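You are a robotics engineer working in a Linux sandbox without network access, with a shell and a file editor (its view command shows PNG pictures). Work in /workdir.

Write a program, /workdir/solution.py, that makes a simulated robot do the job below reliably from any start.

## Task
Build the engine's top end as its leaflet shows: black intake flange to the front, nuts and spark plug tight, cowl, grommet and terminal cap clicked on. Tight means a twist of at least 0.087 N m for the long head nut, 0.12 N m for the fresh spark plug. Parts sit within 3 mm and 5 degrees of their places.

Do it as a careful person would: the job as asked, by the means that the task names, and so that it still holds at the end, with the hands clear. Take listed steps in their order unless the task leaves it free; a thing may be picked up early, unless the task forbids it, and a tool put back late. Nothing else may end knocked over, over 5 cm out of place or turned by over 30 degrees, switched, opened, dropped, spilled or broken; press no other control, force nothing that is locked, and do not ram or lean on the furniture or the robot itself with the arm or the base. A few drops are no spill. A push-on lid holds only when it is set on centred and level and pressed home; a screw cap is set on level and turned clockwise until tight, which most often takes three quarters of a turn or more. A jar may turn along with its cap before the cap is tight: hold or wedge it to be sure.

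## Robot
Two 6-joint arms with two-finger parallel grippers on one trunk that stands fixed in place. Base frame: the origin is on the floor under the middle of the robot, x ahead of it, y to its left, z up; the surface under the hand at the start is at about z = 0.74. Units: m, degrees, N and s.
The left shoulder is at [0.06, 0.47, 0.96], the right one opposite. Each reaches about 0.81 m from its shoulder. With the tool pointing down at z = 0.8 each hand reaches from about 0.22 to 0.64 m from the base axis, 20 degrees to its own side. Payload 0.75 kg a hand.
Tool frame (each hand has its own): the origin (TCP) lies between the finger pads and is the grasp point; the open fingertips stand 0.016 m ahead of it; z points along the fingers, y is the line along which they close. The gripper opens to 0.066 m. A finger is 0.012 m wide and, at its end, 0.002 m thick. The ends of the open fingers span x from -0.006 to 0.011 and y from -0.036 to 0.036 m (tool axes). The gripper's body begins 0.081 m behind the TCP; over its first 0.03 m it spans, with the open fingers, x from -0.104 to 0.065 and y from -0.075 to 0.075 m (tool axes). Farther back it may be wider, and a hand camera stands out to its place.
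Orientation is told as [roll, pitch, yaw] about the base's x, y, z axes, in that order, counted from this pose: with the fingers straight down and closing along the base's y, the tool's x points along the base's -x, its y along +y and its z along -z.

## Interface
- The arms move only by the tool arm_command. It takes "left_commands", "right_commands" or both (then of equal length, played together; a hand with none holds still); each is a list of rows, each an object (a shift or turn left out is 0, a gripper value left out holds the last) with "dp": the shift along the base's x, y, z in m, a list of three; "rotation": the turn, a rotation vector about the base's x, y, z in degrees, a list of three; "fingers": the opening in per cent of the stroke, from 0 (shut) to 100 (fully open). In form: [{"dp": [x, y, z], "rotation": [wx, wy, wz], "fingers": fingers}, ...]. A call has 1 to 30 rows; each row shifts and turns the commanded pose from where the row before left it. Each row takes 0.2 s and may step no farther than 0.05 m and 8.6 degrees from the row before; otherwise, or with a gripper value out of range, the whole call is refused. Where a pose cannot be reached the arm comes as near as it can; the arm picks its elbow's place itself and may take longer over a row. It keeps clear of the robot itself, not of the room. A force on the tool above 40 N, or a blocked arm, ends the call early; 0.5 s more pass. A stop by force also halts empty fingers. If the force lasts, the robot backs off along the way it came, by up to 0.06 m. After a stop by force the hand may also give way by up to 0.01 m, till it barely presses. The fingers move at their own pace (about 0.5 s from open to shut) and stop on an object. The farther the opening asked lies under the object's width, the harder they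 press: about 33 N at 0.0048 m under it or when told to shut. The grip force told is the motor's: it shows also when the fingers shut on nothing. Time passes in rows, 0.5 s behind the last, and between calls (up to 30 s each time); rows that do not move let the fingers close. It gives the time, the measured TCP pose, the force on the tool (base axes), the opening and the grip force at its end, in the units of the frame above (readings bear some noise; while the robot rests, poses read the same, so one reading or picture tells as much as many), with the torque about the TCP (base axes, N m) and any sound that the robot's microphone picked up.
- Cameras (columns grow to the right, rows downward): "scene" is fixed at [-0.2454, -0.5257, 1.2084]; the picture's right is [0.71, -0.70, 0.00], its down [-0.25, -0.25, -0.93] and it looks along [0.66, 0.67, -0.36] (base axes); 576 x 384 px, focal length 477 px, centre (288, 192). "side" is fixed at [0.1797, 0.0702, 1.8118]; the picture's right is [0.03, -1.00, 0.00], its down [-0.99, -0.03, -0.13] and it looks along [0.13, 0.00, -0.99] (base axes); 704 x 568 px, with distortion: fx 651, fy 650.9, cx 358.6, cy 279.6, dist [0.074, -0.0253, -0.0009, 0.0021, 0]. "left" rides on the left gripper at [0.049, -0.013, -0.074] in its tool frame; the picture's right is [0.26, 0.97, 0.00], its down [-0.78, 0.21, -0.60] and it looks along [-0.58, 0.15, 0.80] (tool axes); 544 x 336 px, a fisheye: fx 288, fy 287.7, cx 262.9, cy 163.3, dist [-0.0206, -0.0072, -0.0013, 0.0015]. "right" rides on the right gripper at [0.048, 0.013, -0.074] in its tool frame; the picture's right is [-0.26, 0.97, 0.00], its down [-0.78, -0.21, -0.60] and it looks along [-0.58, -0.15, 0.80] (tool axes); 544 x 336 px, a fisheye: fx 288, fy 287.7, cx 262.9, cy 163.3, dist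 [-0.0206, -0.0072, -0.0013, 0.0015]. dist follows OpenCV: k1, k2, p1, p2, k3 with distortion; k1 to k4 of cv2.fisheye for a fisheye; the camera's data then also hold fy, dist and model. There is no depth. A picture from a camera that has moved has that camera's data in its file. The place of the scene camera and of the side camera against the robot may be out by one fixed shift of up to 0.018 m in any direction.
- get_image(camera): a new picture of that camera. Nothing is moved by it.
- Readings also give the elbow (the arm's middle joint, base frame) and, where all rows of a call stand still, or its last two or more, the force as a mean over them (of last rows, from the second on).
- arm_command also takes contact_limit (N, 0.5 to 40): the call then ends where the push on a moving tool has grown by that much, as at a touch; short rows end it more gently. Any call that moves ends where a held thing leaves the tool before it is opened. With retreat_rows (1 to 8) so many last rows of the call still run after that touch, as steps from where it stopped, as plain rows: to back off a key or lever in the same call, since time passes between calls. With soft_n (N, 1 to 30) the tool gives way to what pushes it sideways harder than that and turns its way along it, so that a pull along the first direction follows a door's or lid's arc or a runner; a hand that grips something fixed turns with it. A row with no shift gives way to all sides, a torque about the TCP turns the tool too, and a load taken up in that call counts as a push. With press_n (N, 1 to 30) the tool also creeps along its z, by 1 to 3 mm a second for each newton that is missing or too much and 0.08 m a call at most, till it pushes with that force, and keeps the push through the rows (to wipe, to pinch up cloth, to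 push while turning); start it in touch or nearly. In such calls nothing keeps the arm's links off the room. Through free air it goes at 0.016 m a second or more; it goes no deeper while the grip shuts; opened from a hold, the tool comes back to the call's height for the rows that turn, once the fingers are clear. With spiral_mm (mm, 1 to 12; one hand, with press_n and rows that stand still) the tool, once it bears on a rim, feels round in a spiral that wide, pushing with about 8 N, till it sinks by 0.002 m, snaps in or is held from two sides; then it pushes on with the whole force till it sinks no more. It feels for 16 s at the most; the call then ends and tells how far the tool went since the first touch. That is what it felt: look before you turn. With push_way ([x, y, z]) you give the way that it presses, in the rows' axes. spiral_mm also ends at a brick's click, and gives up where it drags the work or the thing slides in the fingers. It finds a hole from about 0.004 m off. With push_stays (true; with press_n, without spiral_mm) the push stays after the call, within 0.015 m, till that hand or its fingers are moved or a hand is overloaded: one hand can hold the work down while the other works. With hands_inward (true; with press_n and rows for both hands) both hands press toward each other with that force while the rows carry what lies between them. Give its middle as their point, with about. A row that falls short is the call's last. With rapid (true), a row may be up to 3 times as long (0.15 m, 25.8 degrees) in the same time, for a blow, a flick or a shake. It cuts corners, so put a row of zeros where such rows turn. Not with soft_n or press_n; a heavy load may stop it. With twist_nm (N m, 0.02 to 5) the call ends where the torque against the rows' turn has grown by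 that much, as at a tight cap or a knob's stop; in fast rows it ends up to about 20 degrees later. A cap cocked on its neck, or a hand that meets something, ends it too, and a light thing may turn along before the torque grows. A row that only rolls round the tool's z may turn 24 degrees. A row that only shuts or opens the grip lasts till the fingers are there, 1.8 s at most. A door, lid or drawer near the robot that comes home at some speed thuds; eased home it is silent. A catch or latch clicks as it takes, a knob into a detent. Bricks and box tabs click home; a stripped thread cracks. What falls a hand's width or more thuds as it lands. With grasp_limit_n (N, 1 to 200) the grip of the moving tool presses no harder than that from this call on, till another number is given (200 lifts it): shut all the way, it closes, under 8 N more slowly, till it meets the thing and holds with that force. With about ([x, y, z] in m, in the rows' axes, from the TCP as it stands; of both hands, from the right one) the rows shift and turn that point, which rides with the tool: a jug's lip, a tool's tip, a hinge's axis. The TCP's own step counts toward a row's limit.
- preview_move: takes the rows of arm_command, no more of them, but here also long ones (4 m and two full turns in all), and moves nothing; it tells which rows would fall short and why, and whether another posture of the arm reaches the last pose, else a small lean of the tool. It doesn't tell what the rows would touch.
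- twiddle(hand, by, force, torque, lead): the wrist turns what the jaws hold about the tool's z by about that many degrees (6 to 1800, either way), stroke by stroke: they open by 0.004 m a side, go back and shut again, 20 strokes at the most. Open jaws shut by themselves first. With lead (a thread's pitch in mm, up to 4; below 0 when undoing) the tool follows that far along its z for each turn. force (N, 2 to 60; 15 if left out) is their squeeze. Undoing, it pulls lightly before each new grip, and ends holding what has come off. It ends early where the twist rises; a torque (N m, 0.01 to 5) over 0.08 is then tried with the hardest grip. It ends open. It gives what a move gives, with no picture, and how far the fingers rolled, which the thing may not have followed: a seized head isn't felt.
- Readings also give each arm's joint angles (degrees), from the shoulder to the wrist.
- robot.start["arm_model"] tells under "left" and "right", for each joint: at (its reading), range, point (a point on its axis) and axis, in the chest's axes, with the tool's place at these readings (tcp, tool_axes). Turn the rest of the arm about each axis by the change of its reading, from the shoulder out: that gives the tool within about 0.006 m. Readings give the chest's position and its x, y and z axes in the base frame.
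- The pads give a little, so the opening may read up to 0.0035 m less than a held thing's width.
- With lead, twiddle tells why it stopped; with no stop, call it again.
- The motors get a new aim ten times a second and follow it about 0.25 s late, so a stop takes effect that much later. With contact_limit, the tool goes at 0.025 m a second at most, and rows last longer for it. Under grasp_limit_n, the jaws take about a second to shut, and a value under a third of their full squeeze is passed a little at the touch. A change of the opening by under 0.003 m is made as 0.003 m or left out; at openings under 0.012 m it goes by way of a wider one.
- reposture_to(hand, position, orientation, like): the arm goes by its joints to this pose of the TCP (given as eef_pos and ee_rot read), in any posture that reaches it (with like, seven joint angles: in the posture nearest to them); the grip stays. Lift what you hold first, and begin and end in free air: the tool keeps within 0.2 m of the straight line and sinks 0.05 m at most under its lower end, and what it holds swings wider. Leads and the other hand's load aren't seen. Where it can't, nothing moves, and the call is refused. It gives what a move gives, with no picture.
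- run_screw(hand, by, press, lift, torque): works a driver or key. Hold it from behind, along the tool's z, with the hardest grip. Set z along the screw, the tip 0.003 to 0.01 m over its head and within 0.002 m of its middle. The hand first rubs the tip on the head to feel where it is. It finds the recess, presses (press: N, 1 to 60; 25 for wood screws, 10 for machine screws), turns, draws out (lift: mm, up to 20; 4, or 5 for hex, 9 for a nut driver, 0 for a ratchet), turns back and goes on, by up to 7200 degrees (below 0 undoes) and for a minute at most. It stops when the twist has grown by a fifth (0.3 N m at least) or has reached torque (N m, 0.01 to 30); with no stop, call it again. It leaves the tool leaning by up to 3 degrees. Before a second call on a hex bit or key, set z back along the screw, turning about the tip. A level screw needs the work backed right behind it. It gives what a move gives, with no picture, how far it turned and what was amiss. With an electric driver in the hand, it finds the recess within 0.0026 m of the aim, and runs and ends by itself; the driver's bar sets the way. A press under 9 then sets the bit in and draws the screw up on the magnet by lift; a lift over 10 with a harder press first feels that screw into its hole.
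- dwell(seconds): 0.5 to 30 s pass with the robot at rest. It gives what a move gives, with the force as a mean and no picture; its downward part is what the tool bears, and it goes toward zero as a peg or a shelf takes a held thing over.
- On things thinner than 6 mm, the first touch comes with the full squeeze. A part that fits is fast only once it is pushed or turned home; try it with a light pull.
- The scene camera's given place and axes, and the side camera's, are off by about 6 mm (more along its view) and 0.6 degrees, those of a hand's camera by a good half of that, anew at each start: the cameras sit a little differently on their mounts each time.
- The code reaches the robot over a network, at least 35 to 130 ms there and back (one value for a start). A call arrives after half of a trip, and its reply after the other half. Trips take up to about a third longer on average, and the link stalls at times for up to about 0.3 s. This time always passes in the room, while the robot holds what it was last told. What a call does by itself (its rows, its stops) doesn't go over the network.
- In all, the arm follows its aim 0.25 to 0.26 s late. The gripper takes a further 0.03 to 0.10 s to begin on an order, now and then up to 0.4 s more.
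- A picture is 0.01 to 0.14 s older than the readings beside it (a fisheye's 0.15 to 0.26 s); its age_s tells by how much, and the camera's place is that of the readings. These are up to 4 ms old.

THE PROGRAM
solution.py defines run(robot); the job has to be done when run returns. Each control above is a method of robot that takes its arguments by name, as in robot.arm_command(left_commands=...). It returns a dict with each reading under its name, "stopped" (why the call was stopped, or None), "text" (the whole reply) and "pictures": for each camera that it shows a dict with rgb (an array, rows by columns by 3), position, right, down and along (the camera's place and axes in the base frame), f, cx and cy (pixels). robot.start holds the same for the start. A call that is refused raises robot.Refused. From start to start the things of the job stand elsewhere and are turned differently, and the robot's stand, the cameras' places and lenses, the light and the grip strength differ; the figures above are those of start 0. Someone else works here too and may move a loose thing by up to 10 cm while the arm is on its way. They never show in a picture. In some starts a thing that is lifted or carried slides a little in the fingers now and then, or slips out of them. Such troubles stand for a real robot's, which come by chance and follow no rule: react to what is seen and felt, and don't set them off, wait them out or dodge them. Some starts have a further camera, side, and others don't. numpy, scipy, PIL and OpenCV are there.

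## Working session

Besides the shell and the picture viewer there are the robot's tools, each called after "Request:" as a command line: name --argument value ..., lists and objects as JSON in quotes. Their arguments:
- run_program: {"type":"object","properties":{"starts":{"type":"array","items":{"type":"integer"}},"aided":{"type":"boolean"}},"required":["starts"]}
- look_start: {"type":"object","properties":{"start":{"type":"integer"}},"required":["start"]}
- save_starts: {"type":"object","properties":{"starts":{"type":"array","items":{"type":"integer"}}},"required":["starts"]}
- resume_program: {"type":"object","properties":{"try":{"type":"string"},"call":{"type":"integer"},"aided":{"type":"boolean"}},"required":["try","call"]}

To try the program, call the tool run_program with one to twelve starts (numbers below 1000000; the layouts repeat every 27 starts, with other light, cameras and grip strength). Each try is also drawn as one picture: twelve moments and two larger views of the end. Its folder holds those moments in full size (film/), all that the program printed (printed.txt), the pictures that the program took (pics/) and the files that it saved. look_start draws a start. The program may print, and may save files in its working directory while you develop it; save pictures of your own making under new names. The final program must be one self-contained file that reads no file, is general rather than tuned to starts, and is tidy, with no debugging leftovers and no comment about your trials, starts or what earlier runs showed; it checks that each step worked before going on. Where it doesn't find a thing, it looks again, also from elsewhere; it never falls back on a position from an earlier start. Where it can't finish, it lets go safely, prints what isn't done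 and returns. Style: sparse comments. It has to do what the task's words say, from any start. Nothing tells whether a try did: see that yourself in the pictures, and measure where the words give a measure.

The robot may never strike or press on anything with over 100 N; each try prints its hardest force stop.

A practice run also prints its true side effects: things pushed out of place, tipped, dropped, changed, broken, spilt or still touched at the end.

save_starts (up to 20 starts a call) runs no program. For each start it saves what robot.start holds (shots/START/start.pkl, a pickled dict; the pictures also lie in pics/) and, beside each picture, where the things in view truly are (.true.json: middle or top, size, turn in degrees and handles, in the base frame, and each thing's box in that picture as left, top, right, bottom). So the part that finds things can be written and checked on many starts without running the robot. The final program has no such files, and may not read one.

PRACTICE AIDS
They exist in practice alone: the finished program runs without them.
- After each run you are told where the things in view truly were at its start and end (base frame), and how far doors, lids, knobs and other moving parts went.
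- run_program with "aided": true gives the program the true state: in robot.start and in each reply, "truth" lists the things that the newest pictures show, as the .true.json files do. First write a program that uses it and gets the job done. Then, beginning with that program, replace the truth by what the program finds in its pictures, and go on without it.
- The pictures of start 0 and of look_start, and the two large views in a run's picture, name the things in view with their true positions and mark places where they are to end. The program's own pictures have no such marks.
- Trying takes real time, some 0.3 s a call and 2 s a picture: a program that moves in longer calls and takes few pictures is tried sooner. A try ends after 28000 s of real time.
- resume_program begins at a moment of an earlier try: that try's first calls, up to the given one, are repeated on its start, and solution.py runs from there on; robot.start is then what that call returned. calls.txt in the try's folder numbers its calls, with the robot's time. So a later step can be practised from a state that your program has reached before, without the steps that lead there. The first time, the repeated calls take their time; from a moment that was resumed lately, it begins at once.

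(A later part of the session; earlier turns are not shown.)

```bash
cd /workdir; cat w/build.sh; cat w/src/a_geom.py w/src/b_solid.py w/src/c_parts.py
```

```text
#!/bin/bash
# build.sh [exp file]: dev build; without an argument the final program
cd /workdir; cat w/src/[a-y]_*.py > solution.py
if [ -n "$1" ]; then cat w/devhook.py "$@" >> solution.py; fi
python -c "import ast;ast.parse(open('solution.py').read())"
"""Builds the top end of a small engine with two arms and their hand cameras.

Lengths are in mm. The world frame stands on the table under the cylinder's axis, x toward the leaflet.
"""
from functools import cached_property, lru_cache
from itertools import islice

import cv2
import numpy as np
from scipy.optimize import least_squares
from scipy.spatial.transform import Rotation


class Trouble(Exception):
    """A step did not go as it should."""


class Missing(Trouble):
    """A part is nowhere to be seen."""


# ---------------------------------------------------------------- poses

def shift(x=0.0, y=0.0, z=0.0):
    T = np.eye(4)
    T[:3, 3] = x, y, z
    return T


def turn(axis, degrees):
    a = np.radians(degrees)
    T = np.zeros(np.shape(a) + (4, 4)) + np.eye(4)
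    i, j = {'x': (1, 2), 'y': (2, 0), 'z': (0, 1)}[axis]
    T[..., i, i] = T[..., j, j] = np.cos(a)
    T[..., j, i] = np.sin(a)
    T[..., i, j] = -np.sin(a)
    return T


def inverse(T):
    return np.linalg.inv(T)


def carry(T, points):
    return np.asarray(points) @ np.swapaxes(T[..., :3, :3], -1, -2) + (T[:3, 3] if T.ndim == 2 else T[..., None, :3, 3])


def nudged(T, d):
    """T turned about its own origin by d[:3] (degrees) and shifted by d[3:], both in the parent's axes."""
    out = T.copy()
    out[:3, :3] = cv2.Rodrigues(np.radians(np.array(d[:3], float)))[0] @ T[:3, :3]
    out[:3, 3] += d[3:]
    return out


def offset(A, B):
    """The nudge that takes B to A."""
    rotation = Rotation.from_matrix(A[..., :3, :3] @ np.swapaxes(B[..., :3, :3], -1, -2))
    return np.concatenate([rotation.as_rotvec(degrees=True), A[..., :3, 3] - B[..., :3, 3]], -1)


def norm(v):
    return np.sqrt(np.einsum('...i,...i->...', v, v))


def unit(v):
    return v / (norm(v)[..., None] + 1e-12)


def heading(v):
    return np.degrees(np.arctan2(v[..., 1], v[..., 0]))


def lean(T):
    """Angle between a pose's z and the upright."""
    return np.degrees(np.arccos(np.clip(T[..., 2, 2], -1, 1)))


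def wrapped(degrees, period=360.0):
    return (degrees + period / 2) % period - period / 2


DOWN = turn('y', 180)


# ---------------------------------------------------------------- arm geometry, from the shoulder

UPPER_ARM, ELBOW_SET, FOREARM, HAND = 300.0, 59.55, 300.0, 199.72
JOINT_LOW = np.array([-170, -95, 27, -165, 13, -168])
JOINT_HIGH = np.array([170, 66, 165, 165, 120, 168])


def links(q):
    """Poses of the elbow, the wrist and the tool."""
    q = np.moveaxis(np.asarray(q, float), -1, 0)
    elbow = turn('z', q[0]) @ turn('y', q[1]) @ shift(ELBOW_SET, 0, UPPER_ARM) @ turn('y', q[2])
    wrist = elbow @ shift(z=FOREARM) @ turn('z', q[3]) @ turn('y', q[4])
    return elbow, wrist, wrist @ turn('z', q[5]) @ shift(z=HAND)


def joints_for(T):
    """Joint angles for tool poses, elbow up and wrist bent forward; NaN where out of reach."""
    w = T[..., :3, 3] - HAND * T[..., :3, 2]
    upper, bend = np.hypot(UPPER_ARM, ELBOW_SET), np.arctan2(ELBOW_SET, UPPER_ARM)
    c = (norm(w) ** 2 - upper ** 2 - FOREARM ** 2) / (2 * upper * FOREARM)
    e = np.where(np.abs(c) < 1, np.arccos(np.clip(c, -1, 1)), np.nan)
    q0 = heading(w)
    q1 = np.degrees(np.arctan2(norm(w[..., :2]), w[..., 2])
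                    - np.arctan2(FOREARM * np.sin(e), upper + FOREARM * np.cos(e)) - bend)
    q2 = np.degrees(e + bend)
    M = turn('y', -q1 - q2) @ turn('z', -q0) @ T
    return np.stack([q0, q1, q2, heading(M[..., :2, 2]), lean(M),
                     np.degrees(np.arctan2(M[..., 2, 1], -M[..., 2, 0]))], -1)


def joint_margin(q):
    return np.nan_to_num(np.minimum(q - JOINT_LOW, JOINT_HIGH - q).min(-1), nan=-99.0)


def weight_torques(q):
    """Rough torque of the arm's own weight on each joint, N m."""
    q = np.asarray(q, float)
    elbow, wrist, tool = links(q)
    e, w = elbow[..., :3, 3], wrist[..., :3, 3]
    hand = (tool @ [-10, 0, -90, 1])[..., :3]
    masses = [(1, 0.8, 0.7 * e), (2, 0.75, 0.45 * e + 0.55 * w), (5, 0.75, hand)]
    joints = [(1, 0 * e, elbow[..., :3, 1]), (2, e, elbow[..., :3, 1]), (3, e, elbow[..., :3, 2]), (4, w, wrist[..., :3, 1])]
    out = np.zeros_like(q)
    for j, origin, axis in joints:
        for last, mass, centre in masses:
            if last >= j:
                arm = centre - origin
                out[..., j] += mass * 9.81e-3 * (arm[..., 0] * axis[..., 1] - arm[..., 1] * axis[..., 0])
    return out


# ---------------------------------------------------------------- solids

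def circle(radius, x=0.0, y=0.0, count=None):
    count = count or int(np.clip(4 * round(radius * 0.5 + 2), 12, 40))
    a = np.arange(count) * 2 * np.pi / count
    return np.c_[x + radius * np.cos(a), y + radius * np.sin(a)]


def polygon(across_flats, count):
    a = (np.arange(count) + 0.5) * 2 * np.pi / count + np.pi / 2
    return across_flats / 2 / np.cos(np.pi / count) * np.c_[np.cos(a), np.sin(a)]


def rectangle(length, width, radius=0.0, x=0.0, y=0.0):
    out = []
    for k, (sx, sy) in enumerate([(1, 1), (-1, 1), (-1, -1), (1, -1)]):
        a = np.radians(90 * k + np.linspace(0, 90, 5 if radius else 1))
        out.append(np.c_[x + sx * (length / 2 - radius) + radius * np.cos(a),
                         y + sy * (width / 2 - radius) + radius * np.sin(a)])
    return np.concatenate(out)


class Solid:
    """A convex outline drawn up from z0 to z1, with round holes.

    show picks the edges that a camera can rely on: t(op), b(ottom), s(ides), h(ole rims), c(reases).
    """

    def __init__(self, outline, z0, z1, top=None, holes=(), show='tbsh', place=np.eye(4), pitch=2.0):
        top = outline if top is None else top
        low, high = np.c_[outline, np.full(len(outline), z0)], np.c_[top, np.full(len(top), z1)]
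        side = unit(np.cross(np.roll(low + high, -1, 0) - low - high, high - low))
        up = np.tile([0.0, 0, 1], (len(low), 1))
        self.place, self.holes, self.z0, self.z1 = place, list(holes), z0, z1
        self.back = inverse(place)
        self.normals = np.r_[side, up[:1], -up[:1]]
        self.levels = np.r_[(side * low).sum(1), z1, -z0]
        self.corners = carry(place, np.r_[low, high])
        self.middle = np.r_[low, high].mean(0)
        self.radius = norm(np.r_[low, high] - self.middle).max()
        lines = []
        if 't' in show:
            lines.append((high, np.roll(high, -1, 0), up, side))
        if 'b' in show:
            lines.append((low, np.roll(low, -1, 0), -up, side))
        if 's' in show:
            lines.append((low, high, np.roll(side, 1, 0), side))
        for x, y, r in self.holes if 'h' in show else []:
            rim = circle(r, x, y)
            wall = unit(np.c_[[x, y] - (rim + np.roll(rim, -1, 0)) / 2, np.zeros(len(rim))])
            for z, face in (z1, 1.0), (z0, -1.0):
                ring = np.c_[rim, np.full(len(rim), z)]
                lines.append((ring, np.roll(ring, -1, 0), 0 * wall + [0, 0, face], wall))
        self.edges = np.zeros((0, 13))
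        for a, b, first, second in lines:
            count = np.maximum(1, np.round(norm(b - a) / pitch)).astype(int)
            i = np.repeat(np.arange(len(a)), count)
            t = np.concatenate([(np.arange(n) + 0.5) / n for n in count])[:, None]
            crease = ('c' in show) & ((first * second).sum(1) < 0.8)
            axes = [v[i] @ place[:3, :3].T for v in (unit(b - a), first, second)]
            self.edges = np.r_[self.edges, np.c_[carry(place, a[i] + t * (b - a)[i]), *axes, crease[i]]]

    def hides(self, points, eye, grow=-0.2):
        P, eye = carry(self.back, points), carry(self.back, eye)
        way = unit(eye - P)
        along = np.maximum(((self.middle - P) * way).sum(1), 0)
        near = np.flatnonzero(norm(P + along[:, None] * way - self.middle) < self.radius + max(grow, 0) * 2)
        out = np.zeros(len(P), bool)
        if len(near):
            P, way = P[near], way[near]
            rate = way @ self.normals.T + 1e-9
            t = (self.levels + grow - P @ self.normals.T) / rate
            enter = np.maximum(np.where(rate < 0, t, -1e9).max(1), 0)
            leave = np.minimum(np.where(rate > 0, t, 1e9).min(1), norm(eye - P))
            hit = enter < leave
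            for x, y, r in self.holes:
                ends = [norm((P + s[:, None] * way)[:, :2] - [x, y]) for s in (enter, np.maximum(leave, enter))]
                hit &= np.maximum(*ends) > r - grow
            out[near] = hit
        return out


def rod(radius, z0, z1, top_radius=None, x=0.0, y=0.0, **options):
    low = circle(radius, x, y)
    return Solid(low, z0, z1, circle(top_radius or radius, x, y, len(low)), **options)


class Shape:
    def __init__(self, *solids, margin=-0.2):
        self.solids, self.margin = solids, margin
        self.edges = np.concatenate([s.edges for s in solids])
        self.corners = np.concatenate([s.corners for s in solids])

    def facing(self, eye):
        """Which edge points lie on an outline, or on a crease that faces the eye."""
        look = eye - self.edges[:, :3]
        a, b = (look * self.edges[:, 6:9]).sum(1) > 0, (look * self.edges[:, 9:12]).sum(1) > 0
        return np.flatnonzero((a != b) | (a & (self.edges[:, 12] > 0)))

    def hides(self, points, eye):
        out = np.zeros(len(points), bool)
        for solid in self.solids:
            out |= solid.hides(points, eye, self.margin)
        return out


class Wires(Shape):
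    """Bare lines, each given by its ends and its number of points."""

    def __init__(self, lines):
        self.solids = ()
        self.edges = np.array([np.r_[a + (b - a) * (i + 0.5) / n, unit(b - a), 0, 0, 1, 0, 0, -1, 1]
                               for a, b, n in lines for i in range(n)])


class Frame:
    """A pose that pictures may refine, in a parent frame or in the world, and the shape that rides on it."""

    def __init__(self, local, shape=None, parent=None):
        self.local, self.shape, self.parent = local.copy(), shape, parent

    @property
    def pose(self):
        return self.local if self.parent is None else self.parent.pose @ self.local

    def chain(self):
        return [self] + (self.parent.chain() if self.parent else [])


def hidden(body, points, eye):
    back = inverse(body.pose)
    return body.shape.hides(carry(back, points), carry(back, eye))


# ---------------------------------------------------------------- the hand and the engine

LENS_RIM = 1.02
TIP = np.array([3.0, 0.0, 16.75])
WIDE = 66.0


def finger_solids(gap, show=''):
    """Each finger is a wedge under a thick root; its pad leans in toward the tip."""
    out = []
    for s in (1, -1):
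        def section(x0, x1, y0, y1):
            return rectangle(x1 - x0, y1 - y0, x=(x0 + x1) / 2, y=s * (gap + y0 + y1) / 2)
        waist = section(-23.6, 15.2, 5.3, 25.2)
        out.append(Solid(waist, -52, 0, section(-4.75, 4.7, 0.1, 2.8), show=show, place=shift(*TIP)))
        out.append(Solid(section(-31, 27, 7, 30), -72, -52, waist, show='', place=shift(*TIP)))
    return out


def finger_lines(gap):
    """The edges of the fingers that their own camera sees."""
    def pad(x, slope, back):
        return [x + slope * back, gap / 2 + 0.07 + 0.101 * back, -back]

    def flank(back):
        return [4.69 + 0.2026 * back, gap / 2 + 2.79 + 0.431 * back, -back]
    lines = [(pad(-4.76, -0.362, 2), pad(-4.76, -0.362, 58), 22), (flank(2), flank(50), 22),
             (pad(-2.8, 0, 0), pad(2.7, 0, 0), 8), (pad(6.1, 0, 71.8), pad(17.1, 0, 71.8), 6),
             (pad(-4.91, 0.2026, 28), pad(-4.91, 0.2026, 58), 10), (pad(5.36, -0.364, 28), pad(5.36, -0.364, 50), 8)]
    return Wires([(TIP + np.multiply(a, [1, s, 1]), TIP + np.multiply(b, [1, s, 1]), n) for a, b, n in lines for s in (1, -1)])


STUDS = 20.0 * np.array([(1, 1), (-1, 1), (-1, -1), (1, -1)])
DECK, PISTON_TOP, STUD_TOP = 81.85, 109.95, 156.0
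CRANK = shift(z=46) @ turn('y', 90)
CRANKCASE = Shape(
    Solid(rectangle(111.3, 131.4, x=9.8), 0.7, 5, pitch=4),
    Solid(rectangle(56.4, 60.4, 6), DECK - 8, DECK, holes=[(0, 0, 18.45)], show='thc'),
    Solid(rectangle(62, 62), 5, DECK - 6, show=''),
    Solid(rectangle(44, 96), 5, 14, show=''),
    rod(16.78, DECK - 8, PISTON_TOP, show='tsc'),
    rod(42, 28, 61, place=CRANK, show=''), rod(18, -44, -28, place=CRANK, show=''), rod(7, -60, -44, place=CRANK, show=''),
    *[rod(2.53, DECK, STUD_TOP, x=x, y=y, show='ts', pitch=2.5) for x, y in STUDS],
    *[rod(4.75, 5, 9.7, x=9.8 + 46.15 * a, y=56 * b, pitch=4) for a in (1, -1) for b in (1, -1)])


# ---------------------------------------------------------------- the parts

def tool_pose(point, azimuth, tilt, roll=0.0):
    """The tool at a point, leaning by tilt from straight down so that it points along the azimuth."""
    return shift(*point) @ turn('z', azimuth) @ turn('y', -np.asarray(tilt)) @ turn('z', roll) @ DOWN


def grips(point, width, azimuths=(0,), bite=5.0, tilts=range(-60, 61, 6), dislike=0):
    """Ways to hold a part at a point that lies bite behind the fingertips: pose of the tool, width and cost."""
    return [(tool_pose(point, azimuth, tilt) @ shift(*[0, 0, bite] - TIP), width, dislike + abs(tilt) * (0.3 if tilt > 0 else 0.45))
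            for azimuth in azimuths for tilt in tilts]


def pinches(width, azimuth, dislike):
    """Ways to take a thin part off a surface, with the fingertips' lower corner on that surface."""
    out = []
    for tilt in range(-42, 43, 6):
        side, inset = np.copysign(1, tilt), min(4.7, 33 / (abs(tilt) + 0.1) - 0.3)
        tool = tool_pose((-side * inset, 0, 0.4), 0, tilt) @ shift(*-TIP - [side * 4.7, 0, 0])
        out.append((turn('z', azimuth) @ tool, width, dislike + 1.5 * abs(tilt)))
    return out


def stud_holes(radius):
    return [(x, y, radius) for x, y in STUDS]


class Kind:
    """A sort of thing, in a frame at the middle of its foot.

    It looks the same when turned by period (0: round) or, if it flips, upside down. It may stand at any of the levels,
    or lie with its axis at the height lies. sure is the share of its edges that has to show.
    """

    def __init__(self, name, period, *solids, tint, sure, count=1, squeeze=200, ways=(), flips=False, lies=None, levels=(0,)):
        self.name, self.period, self.squeeze, self.flips, self.lies = name, period, squeeze, flips, lies
        self.tint, self.sure, self.count = np.array(tint), sure, count
        self.shape = Shape(*solids)
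        self.height, self.radius = float(self.shape.corners[:, 2].max()), float(norm(self.shape.corners[:, :2]).max())
        if ways:
            self.tools, self.widths, self.costs = map(np.array, zip(*ways))
        self.twins = self.turns = turn('z', np.arange(0, 360, period or 15))
        if flips:
            self.twins = np.r_[self.turns, shift(z=self.height) @ turn('x', 180) @ self.turns]
        yaws = np.arange(0, period or 1, min(20, 300 / self.radius))
        self.rests = [shift(z=z) @ turn('z', yaw) for z in levels for yaw in yaws]
        if lies:
            self.rests += [self.lying(yaw) for yaw in range(0, 180 if flips else 360, 12)]

    def lying(self, yaw):
        return shift(z=self.lies) @ turn('z', yaw) @ turn('y', 90) @ turn('z', 30) @ shift(z=-self.height / 2)


STEEP = range(-108, 109, 6)
RIB = 15.0
BORE = [(0, 0, 17.13)] + stud_holes(3.47)
INTAKE = shift(z=24) @ turn('y', -90)

BASE_GASKET = Kind(
    'base gasket', 180,
    Solid(rectangle(55.8, 59.8, 6), 0, 1.5, holes=[(0, 0, 19.1)] + stud_holes(3.75)),
    ways=grips((0, 0, 0.7), 60, bite=8, dislike=4) + grips((0, 0, 0.7), 56, [90], 8) + pinches(60, 0, 30) + pinches(56, 90, 30),
    squeeze=6, levels=(0, RIB), tint=(0, -0.5, -0.1), sure=0.6)
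BARREL = Kind(
    'barrel', 360,
    Solid(rectangle(58.1, 64, 7.5), 1.9, 47.8, holes=BORE, show='tbsc'),
    Solid(rectangle(53.8, 53.8, 5.9), 47.8, 48, holes=BORE, show='thc'),
    Solid(rectangle(21.6, 27.3, 3), 29, 34.2, place=INTAKE, show='ts'), rod(5.5, 34.2, 34.3, place=INTAKE, show='t'),
    ways=grips((0, 0, 42), 58, [90, 270], 4) + grips((0, 24, 41), 16, [0, 180], 6, dislike=15)
    + grips((0, -24, 41), 16, [0, 180], 6, dislike=15),
    tint=(-0.15, -0.03, 0.09), sure=0.52)
COPPER_GASKET = Kind(
    'copper gasket', 180,
    Solid(rectangle(53.9, 53.9, 6), 0, 1, holes=[(0, 0, 17.6)] + stud_holes(3.75)),
    ways=grips((0, 0, 0.5), 54, [0, 90], 8) + pinches(54, 0, 30) + pinches(54, 90, 30),
    squeeze=6, levels=(0, RIB), tint=(-0.2, 0.25, -0.17), sure=0.6)
HEAD = Kind(
    'head', 180,
    Solid(rectangle(58, 64, 7.2), 2.2, 13.8, holes=stud_holes(3.62), show='tbshc'), Solid(rectangle(54, 54, 6), 0, 2.2, show=''),
    rod(11.3, 13.8, 27.2, show='ts'), rod(8, 27.2, 27.25, holes=[(0, 0, 7.07)], show='hc'),
    ways=grips((0, 0, 22.5), 22, range(0, 180, 15), 4), tint=(-0.15, -0.04, 0.11), sure=0.5)
WASHER = Kind(
    'washer', 0,
    rod(6.95, 0, 1.6, holes=[(0, 0, 3.46)], show='th', pitch=1),
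    ways=grips((0, 0, 0.8), 14, bite=4) + pinches(14, 0, 15),
    count=4, squeeze=12, flips=True, levels=(0, 6, RIB), tint=(0, -0.03, 0.13), sure=0.62)
WASHER.rests += [shift(z=10.5) @ turn('z', yaw) @ turn('x', 42) for yaw in range(0, 360, 90)]
NUT = Kind(
    'nut', 60,
    Solid(polygon(10, 6), 0, 16, holes=[(0, 0, 2.97)], show='tbshc', pitch=1),
    ways=grips((0, 0, 11), 10, bite=3, tilts=STEEP) + grips((0, 0, 11), 11.5, [30], 3, STEEP, dislike=10),
    count=4, flips=True, lies=5.0, tint=(-0.25, 0.08, -0.35), sure=0.4)
PLUG = Kind(
    'spark plug', 60,
    rod(6.65, 0, 7.85, show='bs'), rod(8.95, 7.85, 11.9, show='bs'), Solid(polygon(18.9, 6), 11.9, 19, show='tbsc'),
    rod(7.35, 19, 25.8, 5.3, show='s'), rod(5.3, 25.8, 36.9, show='ts'), rod(2.85, 39, 45.1, show='ts'),
    ways=grips((0, 0, 16.5), 19, bite=3, tilts=STEEP) + grips((0, 0, 16.5), 21.8, [30], 3, STEEP, dislike=15)
    + grips((0, 0, 32), 10.6, [0, 30], 4, STEEP, dislike=25),
    lies=9.5, levels=(0, 4.7), tint=(-0.1, 0, 0.07), sure=0.44)
COWL = Kind(
    'cowl', 180,
    Solid(rectangle(64.8, 70.9, 9.1), 0, 32.7, holes=[(0, 0, 14.7)], show='tbs'), rod(18.8, 32.7, 43, holes=[(0, 0, 14.7)], show='tshc'),
    *[Solid(rectangle(43.5, 3, y=y), 32.6, 32.7, show='t') for y in (-30.1, -24.05, 24.05, 30.1)],
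    ways=grips((0, 0, 39.5), 37.6, range(0, 180, 15), 3), tint=(-0.9, 0.84, 0.2), sure=0.5)
GROMMET = Kind(
    'grommet', 0,
    rod(20.9, 6.6, 13.4, holes=[(0, 0, 11.7)], show='tbs'), rod(20.9, 13.4, 15, 18.3, holes=[(0, 0, 11.7)], show='th'),
    rod(14.5, 0, 6.6, holes=[(0, 0, 11.8)], show='bsh'),
    ways=grips((0, 0, 11), 41.8, bite=2.5), squeeze=10, tint=(-1.05, 0, 0.08), sure=0.55)
CAP = Kind(
    'terminal cap', 0,
    rod(8.7, 0, 30, show='bs'), rod(8.7, 30, 32.5, 6.4, show='tbs'), rod(8, 0, 0.1, holes=[(0, 0, 6)], show='hc'),
    ways=grips((0, 0, 23), 17.4, bite=4, tilts=STEEP), lies=8.7, tint=(-0.45, 0.42, -0.45), sure=0.6)

RACK_RIBS, RAIL_RIBS = (-66, -22, 22, 66), (-60, -30, 30, 60)
RACK = Kind(
    'washer rack', 180,
    Solid(rectangle(24, 160), 0, 6, show='tsc'), *[Solid(rectangle(24, 8.4, y=y), 6, RIB, show='tsc') for y in RACK_RIBS],
    tint=(-0.2, 0.1, -0.09), sure=0.46)
RAILS = Kind(
    'gasket rails', 180,
    Solid(rectangle(40, 160), 0, 6, show='tsc'), *[Solid(rectangle(40, 8, y=y), 6, RIB, show='tsc') for y in RAIL_RIBS],
    tint=(-0.2, 0.1, -0.12), sure=0.36)
BLOCK = Kind('plug block', 90, Solid(rectangle(34, 34), 0, 15.6, show='tbsc'), tint=(-0.4, 0.13, -0.14), sure=0.55)

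KINDS = BARREL, COWL, BASE_GASKET, COPPER_GASKET, HEAD, GROMMET, RAILS, RACK, BLOCK, CAP, PLUG, NUT, WASHER
SHARES_GROUND = {RAILS: (BASE_GASKET, COPPER_GASKET), BASE_GASKET: (RAILS,), COPPER_GASKET: (RAILS,), PLUG: (BLOCK,), WASHER: (RACK, RAILS)}


class Part(Frame):
    def __init__(self, kind, pose):
        super().__init__(pose, kind.shape)
        self.kind, self.mounted, self.staged, self.doubted = kind, False, False, False

    @property
    def middle(self):
        return carry(self.pose, [0, 0, self.kind.height / 2])

    @property
    def foot(self):
        return self.pose[2, 3]


class Seat:
    """Where a part goes. On the way down it has to pass gates, each from an upper height of its foot to a lower."""

    def __init__(self, kind, z, gates, clear=STUD_TOP, xy=(0, 0), drop=0.0, lead=None):
        self.kind, self.pose, self.gates, self.clear, self.drop, self.lead = kind, shift(*xy, z), gates, clear, drop, lead
        self.z, self.part, self.done, self.clicks = z, None, False, 0


def seats():
    head, plate, plug_top = DECK + 50.5, DECK + 64.5, 198.0
    crosswise = STUDS[[0, 2, 1, 3]]
    return [Seat(BASE_GASKET, DECK, [(STUD_TOP, 150)], drop=7.5),
            Seat(BARREL, DECK + 1.5, [(STUD_TOP, 148), (PISTON_TOP, 103)]),
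            Seat(COPPER_GASKET, DECK + 49.5, [(STUD_TOP, 149)], drop=10),
            Seat(HEAD, head, [(STUD_TOP, 149)]),
            *[Seat(WASHER, plate, [(STUD_TOP, 152)], xy=xy, drop=5.7) for xy in crosswise],
            *[Seat(NUT, plate + 1.6, [(STUD_TOP, 152)], xy=xy, drop=6.4, lead=1.0) for xy in crosswise],
            Seat(PLUG, 152.8, [(160, 155)], clear=165, drop=5, lead=1.25),
            Seat(COWL, 136.2, [(146.5, 141)], clear=plug_top, drop=1),
            Seat(GROMMET, 174, [(179.2, 176)], clear=plug_top, drop=2),
            Seat(CAP, 182, [(plug_top, 191)], clear=plug_top, drop=1.7)]
```

```bash
cd /workdir; cat w/src/d_vision.py w/src/e_arm.py
```

```text
# ---------------------------------------------------------------- pictures

def sample(image, uv):
    uv = uv.astype(np.float32)
    return cv2.remap(image, uv[..., 0], uv[..., 1], cv2.INTER_CUBIC, borderMode=cv2.BORDER_REPLICATE)


class View:
    """A hand camera's picture, with the frames of the hand and the camera when it was taken."""
    BINS, PAD = 8, 70

    def __init__(self, picture, hand, mount, gap):
        self.rgb = np.ascontiguousarray(picture['rgb'])
        self.focal = np.array([picture['f'], picture.get('fy', picture['f'])])
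        self.centre = np.array([picture['cx'], picture['cy']])
        self.bend = np.r_[np.asarray(picture['dist'])[3::-1], 1.0]
        self.size = np.array(self.rgb.shape[1::-1])
        self.hand, self.gap = Frame(hand), gap
        self.camera = Frame(mount, parent=self.hand)
        self.tone = cv2.GaussianBlur(np.sqrt(self.rgb.astype(np.float32) + 8) * 16, (0, 0), 0.6)
        self.clear = self.clear_of_fingers()

    @property
    def eye(self):
        return self.camera.pose[:3, 3]

    def project(self, points):
        X = carry(inverse(self.camera.pose), points)
        r = norm(X[..., :2]) + 1e-9
        angle = np.arctan2(r, X[..., 2])
        return X[..., :2] * (angle * np.polyval(self.bend, np.minimum(angle, 1.4) ** 2) / r)[..., None] * self.focal + self.centre

    def ray(self, uv):
        x = (np.asarray(uv, float) - self.centre) / self.focal
        angle = r = norm(x)[..., None] + 1e-9
        for _ in range(5):
            angle = r / np.polyval(self.bend, angle ** 2)
        return np.concatenate([x / r * np.sin(angle), np.cos(angle)], -1) @ self.camera.pose[:3, :3].T

    def on_level(self, uv, z):
        way = self.ray(uv)
        return self.eye + way * (z - self.eye[2]) / np.minimum(way[..., 2:], -1e-3)

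    @cached_property
    def tints(self):
        """Brightness, redness and blueness of each pixel as logarithms, counted from those of the table."""
        rgb = np.log(cv2.GaussianBlur(self.rgb.astype(np.float32), (0, 0), 0.8) + 6)
        v, u = np.nonzero(self.clear[::6, ::6])
        x, y, _ = self.on_level(6 * np.c_[u, v], 0).T
        table = (np.abs(x + 30) < 180) & (np.abs(y - 30) < 330)
        r, g, b = np.moveaxis(rgb - np.median(rgb[6 * v, 6 * u][table | (table.sum() < 80)], 0), -1, 0)
        return np.stack([g, r - g, b - g], -1)

    @cached_property
    def bare(self):
        """Where the picture shows the bare table: wide, smooth patches of its colour."""
        tone = cv2.GaussianBlur(self.tone, (0, 0), 0.9)
        slope = norm(np.concatenate([cv2.Sobel(tone, -1, 1, 0), cv2.Sobel(tone, -1, 0, 1)], -1)) / 8
        light, red, blue = np.moveaxis(self.tints, -1, 0)
        smooth = self.clear & (slope < max(2.2, 3 * np.median(slope[self.clear])))
        smooth &= (np.abs(red) < 0.2) & (np.abs(blue) < 0.25) & (light > -0.9)
        smooth = cv2.morphologyEx(smooth.astype(np.uint8), cv2.MORPH_OPEN, np.ones((5, 5), np.uint8))
        labels = cv2.connectedComponents(smooth, connectivity=4)[1]
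        area = np.bincount(labels.ravel())
        table = (area > 1500) & (np.abs(np.bincount(labels.ravel(), (blue - red).ravel())) < 0.12 * area)
        return cv2.dilate(table[labels] * smooth, np.ones((3, 3), np.uint8)) > 0

    def clear_of_fingers(self):
        mask = np.zeros(self.size[::-1], np.uint8)
        for solid in finger_solids(self.gap):
            a, b = solid.corners[:, None], solid.corners[None]
            points = np.concatenate([(a + t * (b - a)).reshape(-1, 3) for t in (0, 0.25, 0.5)])
            uv = self.project(carry(self.hand.pose, points))
            cv2.fillConvexPoly(mask, cv2.convexHull(np.round(uv).astype(np.int32)), 1)
        mask = cv2.dilate(mask, np.ones((5, 5), np.uint8))
        v, u = np.indices(mask.shape)
        mask[norm((np.stack([u, v], -1) - self.centre) / self.focal) > LENS_RIM] = 1
        mask[:3] = mask[-3:] = mask[:, :3] = mask[:, -3:] = 1
        return mask == 0

    def at(self, image, uv):
        i = np.clip(np.round(uv).astype(int), 0, self.size - 1)
        return image[i[..., 1], i[..., 0]]

    def shows(self, uv):
        return self.at(self.clear, uv)

    def outline(self, body, blockers=()):
        """The body's edge points that this camera should see, as rows of point and tangent in the body's frame."""
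        T = body.pose
        edges = body.shape.edges[body.shape.facing(carry(inverse(T), self.eye))]
        edges = edges[self.shows(self.project(carry(T, edges[:, :3])))]
        for other in [body] + [b for b in blockers if b is not body]:
            back = inverse(other.pose)
            edges = edges[~other.shape.hides(carry(back @ T, edges[:, :3]), carry(back, self.eye))]
        return edges[:, :6]

    def across(self, T, edges):
        """World points, their pixels, the edges' normals in the picture and the pixel shift along these per mm."""
        P, tangent = carry(T, edges[:, :3]), edges[:, 3:6] @ T[:3, :3].T
        side = unit(np.cross(P - self.eye, tangent))
        uv, ahead, aside = self.project(np.stack([P, P + 0.1 * tangent, P + 0.1 * side]))
        normal = unit(ahead - uv)[:, ::-1] * [1, -1]
        return P, uv, normal, side * ((aside - uv) * normal).sum(1)[:, None] / 0.1

    def find_edges(self, uv, normal, reach):
        """Distance along each normal to the likeliest edge, and how much that edge counts."""
        steps = np.arange(-reach - 1, reach + 1.01, 0.5)
        line = uv[:, None] + steps[:, None] * normal[:, None]
        tangent = (normal[:, ::-1] * [1, -1])[:, None]
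        a, b, c = (sample(self.tone, line + k * tangent) for k in (-1, 0, 1))
        mean = (a + b + c) / 3
        G = norm(mean[:, 2:] - mean[:, :-2])
        straight = G[:, 1:-1] > 0.9 * norm(c - a)[:, 2:-2]
        peak = (G[:, 1:-1] >= G[:, 2:]) & (G[:, 1:-1] >= G[:, :-2]) & straight
        merit = peak * np.sqrt(G[:, 1:-1]) * np.exp(-0.5 * (steps[2:-2] / (0.8 * reach)) ** 2)
        rows, i = np.arange(len(uv)), merit.argmax(1) + 1
        before, top, after = G[rows, i - 1], G[rows, i], G[rows, i + 1]
        distance = steps[i + 1] + np.clip(0.25 * (before - after) / (before - 2 * top + after - 1e-9), -0.5, 0.5)
        return distance, (merit.max(1) > 0) * np.clip((top - 3) / 10, 0, 1)

    @cached_property
    def maps(self):
        """For each edge direction, how near every pixel is to such an edge, in per cent."""
        gx, gy = cv2.Sobel(self.tone, -1, 1, 0) / 8, cv2.Sobel(self.tone, -1, 0, 1) / 8
        xx, yy, xy = (gx * gx).sum(2), (gy * gy).sum(2), (gx * gy).sum(2)
        strength, angle = np.sqrt(xx + yy), 0.5 * np.arctan2(2 * xy, xx - yy)
        v, u = np.indices(strength.shape)
        here, step = np.stack([u, v], -1), np.stack([np.cos(angle), np.sin(angle)], -1)
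        ridge = (strength >= sample(strength, here + step)) & (strength >= sample(strength, here - step))
        edge = ridge * np.clip((strength - 2.5) / 7, 0, 1) * self.clear
        maps = []
        for k in range(self.BINS):
            match = edge * np.clip(3 * np.cos(2 * angle - 2 * np.pi * k / self.BINS) - 1.6, 0, 1)
            near = cv2.GaussianBlur(cv2.dilate(match.astype(np.float32), np.ones((2, 2), np.uint8), anchor=(0, 0)), (0, 0), 0.9)
            maps.append(np.pad(100 * np.where(self.clear, near, 0.15), self.PAD, constant_values=15))
        return np.array(maps).astype(np.uint8)

    def matches(self, T, edges, shifts):
        """How well an outline matches the picture at each of these shifts, in pixels."""
        _, uv, normal, _ = self.across(T, edges[::len(edges) // 160 + 1])
        k = np.round(np.arctan2(normal[:, 1], normal[:, 0]) / np.pi * self.BINS).astype(int) % self.BINS
        u, v = (np.clip(np.floor(uv).astype(int), 0, self.size - 1) + self.PAD).T
        du, dv = np.moveaxis(np.clip(np.round(shifts).astype(int), -self.PAD, self.PAD), -1, 0)
        _, rows, columns = self.maps.shape
        return self.maps.ravel()[((k * rows + v) * columns + u) + (dv * columns + du)[..., None]].mean(-1) / 100


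def square_grid(reach, step=1.0):
    steps = step * np.arange(-int(reach / step), int(reach / step) + 1)
    return np.stack(np.meshgrid(steps, steps, indexing='ij'), -1)


def refine(pairs, free, blockers=(), reaches=(4, 3, 2, 1.5, 1.5)):
    """Moves the free frames till, for each pair of a view and a body, the body's edges lie on the picture's.

    free maps a frame to (expected pose, spread of its six nudges). Gives the share of each body's edge
    points that each view confirms, with their number, and the information that the pictures hold.
    """
    frames = list(free)
    bodies = list(dict.fromkeys([body for _, body in pairs] + list(blockers)))
    support = {}
    for step, reach in enumerate(reaches):
        if step % 2 == 0:
            outlines = {(view, body): view.outline(body, bodies) for view, body in pairs}
        H, g = np.zeros((6 * len(frames),) * 2), np.zeros(6 * len(frames))
        for (view, body), edges in outlines.items():
            support[view, body] = 0.0, len(edges)
            if len(edges) < 4:
                continue
            P, uv, normal, slope = view.across(body.pose, edges)
            distance, trust = view.find_edges(uv, normal, reach)
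            J = np.zeros((len(P), len(g)))
            for i, frame in enumerate(frames):
                sign = (frame in body.chain()) - (frame in view.camera.chain())
                if sign:
                    axes = frame.parent.pose[:3, :3] if frame.parent else np.eye(3)
                    J[:, 6 * i:6 * i + 6] = sign * np.c_[np.radians(np.cross(P - frame.pose[:3, 3], slope)) @ axes, slope @ axes]
            weight = trust / (1 + (distance / (0.3 * reach)) ** 2) / (0.4 * reach) ** 2
            H += J.T @ (J * weight[:, None])
            g += J.T @ (weight * distance)
            support[view, body] = np.mean((trust > 0.15) & (np.abs(distance) < 0.8)), len(edges)
        if frames:
            prior = np.concatenate([np.asarray(free[f][1], float) ** -2 for f in frames])
            drift = np.concatenate([offset(f.local, free[f][0]) for f in frames])
            d = np.linalg.solve(H + np.diag(prior), g - prior * drift)
            for i, frame in enumerate(frames):
                frame.local = nudged(frame.local, d[6 * i:6 * i + 6])
    return support, H


def spread(degrees, mm):
    return np.r_[np.broadcast_to(degrees, 3), np.broadcast_to(mm, 3)]


def share(support):
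    shares, counts = np.array(list(support.values())).T
    return shares @ counts / max(counts.sum(), 1)


# ---------------------------------------------------------------- the arms

class Calibration:
    """Takes joint readings to the true pose of the fingers, learned from pictures of the engine."""
    SPREAD = np.r_[0.3, 0.3, 4, 60, 60, 4, 0.01, 3, 3, 3, 3, 3, 0.02, 0.15, 0.15, 0.8, 0.8, 0.02, 0.3, 0.3, 0.3, 0.6, 0.6, 0.6]

    def __init__(self, shoulder):
        self.shoulder, self.values, self.sights = shoulder, np.zeros(24), []

    def terms(self, values):
        return nudged(self.shoulder, values[:6]), values[6:12], values[12:18], nudged(np.eye(4), values[18:])

    def hand(self, q, values=None, torques=None):
        base, zero, flex, tool = self.terms(self.values if values is None else values)
        return base @ links(q + zero + flex * (weight_torques(q) if torques is None else torques))[2] @ tool

    def joints(self, T):
        base, zero, flex, tool = self.terms(self.values)
        q = joints_for(inverse(base) @ T @ inverse(tool)) - zero
        return q - flex * weight_torques(q)

    def learn(self, q, T, information):
        slack = np.linalg.inv(information + np.diag(spread(10, 50.0) ** -2)) + np.diag(spread(0.1, 0.4) ** 2)
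        self.sights.append((q, T, np.linalg.inv(np.linalg.cholesky(slack))))
        Q, seen, weights = map(np.array, zip(*self.sights))
        torques = weight_torques(Q)

        def misfit(values):
            miss = np.einsum('nij,nj->ni', weights, offset(seen, self.hand(Q, values, torques)))
            miss *= (1 + (miss ** 2).sum(1, keepdims=True) / 40) ** -0.25
            return np.r_[miss.ravel(), values / self.SPREAD]
        self.values = least_squares(misfit, self.values, x_scale=self.SPREAD, max_nfev=12).x


class Arm:
    """One arm. Its joints trail their command by a sag and a band of friction, which every move allows for."""
    GIVE = np.array([0.3, 0.28, 0.45, 1.3, 1.2, 1.5])

    def __init__(self, rig, side):
        self.rig, self.side = rig, side
        s = 1 if side == 'left' else -1
        self.shoulder = shift(60, s * 470, 960)
        self.parked = joints_for(inverse(self.shoulder) @ tool_pose((330, s * 370, 1040), -s * 20, 3))
        self.calibration = Calibration(shift(-500, 0, -740) @ self.shoulder)
        self.mount = inverse(self.shoulder @ links(self.q)[2]) @ camera_pose(rig.robot.start['pictures'][side])
        self.command, self.bias, self.drift = self.q, np.zeros((2, 6)), np.eye(4)
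        self.held, self.held_gap, self.slipped = None, 0.0, False

    def reading(self, name):
        return np.array(self.rig.reply[f'{self.side}_{name}'], float)

    @property
    def q(self):
        T = np.eye(4)
        T[:3, :3] = Rotation.from_euler('xyz', self.reading('ee_rot'), degrees=True).as_matrix()
        return joints_for(inverse(self.shoulder) @ shift(*self.reading('eef_pos') * 1000) @ T @ DOWN)

    @property
    def hand(self):
        return self.drift @ self.calibration.hand(self.q)

    @property
    def pose(self):
        """Lets the arm stand as the parent frame of what it holds."""
        return self.hand

    def joints(self, T):
        return self.calibration.joints(inverse(self.drift) @ T)

    @property
    def gap(self):
        return float(self.reading('finger_gap')) * 1000

    @property
    def base(self):
        return self.calibration.terms(self.calibration.values)[0]

    def reset(self, q):
        """Goes to these joints by an absolute order, so that the commanded pose is known."""
        T = self.shoulder @ links(q)[2]
        like = np.insert(q * ([-1, 1, 1, -1, 1, -1] if self.side == 'left' else 1), 2, 0)
        self.rig.call('reposture_to', hand=self.side, position=list(T[:3, 3] / 1000), like=list(like),
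                      orientation=list(Rotation.from_matrix((T @ DOWN)[:3, :3]).as_euler('xyz', degrees=True)))
        self.command = np.array(q, float)

    def send(self, commands, **options):
        """Plays joint commands as rows; a plain number among them sets the fingers' gap. False where the robot stopped early."""
        steps, last = [], self.command
        for q in commands:
            if np.ndim(q) == 0:
                steps.append((last, dict(fingers=float(np.clip(q / WIDE * 100, 0, 100)))))
                continue
            d = offset(links(q)[2], links(last)[2])
            count = int(max(norm(d[:3]) / 7.9, norm(d[3:]) / 42, np.abs(q - last).max() / 9)) + 1
            steps += [(last + (q - last) * (i + 1) / count, {}) for i in range(count)]
            last = q
        while steps:
            batch, steps = steps[:30], steps[30:]
            poses = links([self.command] + [q for q, _ in batch])[2]
            rows = [dict(dp=list(d[3:] / 1000), rotation=list(d[:3]), **grip) for d, (_, grip) in zip(offset(poses[1:], poses[:-1]), batch)]
            reply = self.rig.call('arm_command', **{self.side + '_commands': rows}, **options)
            self.command = batch[-1][0]
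            stopped = reply['stopped'] or 'short by' in reply['text']
            if stopped:
                self.command = self.q
            if self.held and (self.gap < 0.4 * self.held_gap or 'left the tool' in str(stopped)):
                self.slipped = True
                raise Trouble(f'the {self.held.kind.name} slipped from the fingers')
            if stopped:
                return False
        return True

    def lag(self, q, way):
        load = weight_torques(q)
        sag = np.array([0, 0.17 + 0.13 * load[1], 0.45, 0.9 * load[3], 0.15, 0])
        band = np.array([0.11, 0.21 + 0.08 * load[1], 0.4, 0.18, 0.2, 0.1])
        return sag - way * band + np.where(way > 0, self.bias[0], self.bias[1])

    def follow(self, path, **options):
        """Moves the joints themselves through these readings, with gaps among them as in send."""
        last, command, commands = self.q, self.command, []
        for q in path:
            if np.ndim(q) == 0:
                commands += [command, q]
                continue
            moves = np.abs(q - last) > 0.04
            command = np.where(moves, q - self.lag(q, np.sign(q - last)), command)
            last = np.where(moves, q, last)
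            commands.append(command)
        return self.send(commands, **options)

    def resync(self, q, gain=0.4):
        """After a move to q through free air: the commanded pose creeps away from what the rows add up to."""
        miss = self.q - q
        self.command = self.command + miss * np.where(np.abs(miss) > 0.8, 0.8, gain)

    def arc(self, q, start=None, pace=1.0):
        """Joint readings from start to q, evenly by the joints."""
        start = self.q if start is None else start
        poses = links(np.linspace(start, q, 9))[2]
        d = offset(poses[1:], poses[:-1])
        count = int(max(norm(d[:, :3]).sum() / 6.5, norm(d[:, 3:]).sum() / 28, np.abs(q - start).max() / 8) / pace) + 1
        return np.linspace(start, q, count + 1)[1:]

    def line(self, T, start=None, step=8.0):
        """Joint readings that take the hand straight to T."""
        start = self.hand if start is None else start
        d = offset(T, start)
        count = int(max(norm(d[3:]) / step, norm(d[:3]) / 5)) + 1
        return self.joints(np.array([nudged(start, d * (i + 1) / count) for i in range(count)]))

    def steer(self, T, step=8.0, **options):
        path = self.line(T, step=step)
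        if joint_margin(path).min() < -6:
            raise Trouble(f'the {self.side} arm cannot reach that far')
        return self.follow(path, **options)

    def settle(self, q):
        """One small correction toward these readings, learning what the lag model misses."""
        before = self.q
        self.follow([q])
        miss, moved = self.q - q, np.abs(self.q - before) > 0.04
        for row, way in enumerate((1, -1)):
            asked = (q - before) * way > 0.04
            self.bias[row] += asked * np.where(moved, 0.4, 0.8) * np.clip(miss, -0.5, 0.5)

    def home_in(self, T, probes, tolerance, height=1.5, tries=10):
        """Settles on T till the probe points, given in the hand's frame, are that near sideways and in height."""
        q = self.joints(T)
        if joint_margin(q) < -6:
            raise Trouble(f'the {self.side} arm cannot reach that far')
        for _ in range(tries):
            miss = carry(self.hand, probes) - carry(T, probes)
            if norm(miss[:, :2]).max() < tolerance and abs(miss[:, 2].mean()) < height:
                return True
            self.settle(q)
            tolerance *= 1.05
        return False

    def fingers(self, gap, force=None):
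        options = {} if force is None else dict(grasp_limit_n=force)
        self.send([gap, self.command], **options)

    def shove(self, point, force):
        """Adds this force at a point of the hand to what the soft joints press with."""
        moved = carry(self.drift @ self.calibration.hand(self.q + 0.01 * np.eye(6)), [point])[:, 0] - carry(self.hand, point)
        return self.send([self.command + self.GIVE * (moved / np.radians(0.01) / 1000 @ force)])

    def relax(self):
        """Stops pressing on whatever the hand touches."""
        self.send([self.q - self.lag(self.q, 0)])

    def trust(self, view):
        """Takes the hand's pose as it was found in a picture."""
        self.drift = view.hand.local @ inverse(self.calibration.hand(view.q))

    def look(self):
        self.rig.rest()
        picture = self.rig.call('get_image', camera=self.side)['pictures'][self.side]
        view = View(picture, self.hand, self.mount, self.gap)
        view.arm, view.q = self, self.q
        return view


def camera_pose(picture):
    T = shift(*np.array(picture['position']) * 1000)
    T[:3, :3] = Rotation.from_matrix(np.c_[picture['right'], picture['down'], picture['along']]).as_matrix()
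    return T


class Rig:
    def __init__(self, robot):
        self.robot, self.reply, self.still, self.clicks = robot, dict(robot.start), False, 0
        self.left, self.right = self.arms = Arm(self, 'left'), Arm(self, 'right')

    def call(self, name, **arguments):
        try:
            reply = getattr(self.robot, name)(**arguments)
        except self.robot.Refused as refusal:
            raise Trouble(f'the robot refused: {refusal}') from refusal
        self.reply.update({k: v for k, v in reply.items() if k != 'pictures'})
        self.still = name in ('dwell', 'get_image')
        self.clicks += any('snap' in line or 'click' in line for line in reply['text'].splitlines() if line.startswith('heard'))
        return reply

    def rest(self):
        """Pictures come late, so the arms have to stand for a moment first."""
        if not self.still:
            self.call('dwell', seconds=0.5)

    def other(self, arm):
        return self.right if arm is self.left else self.left
```

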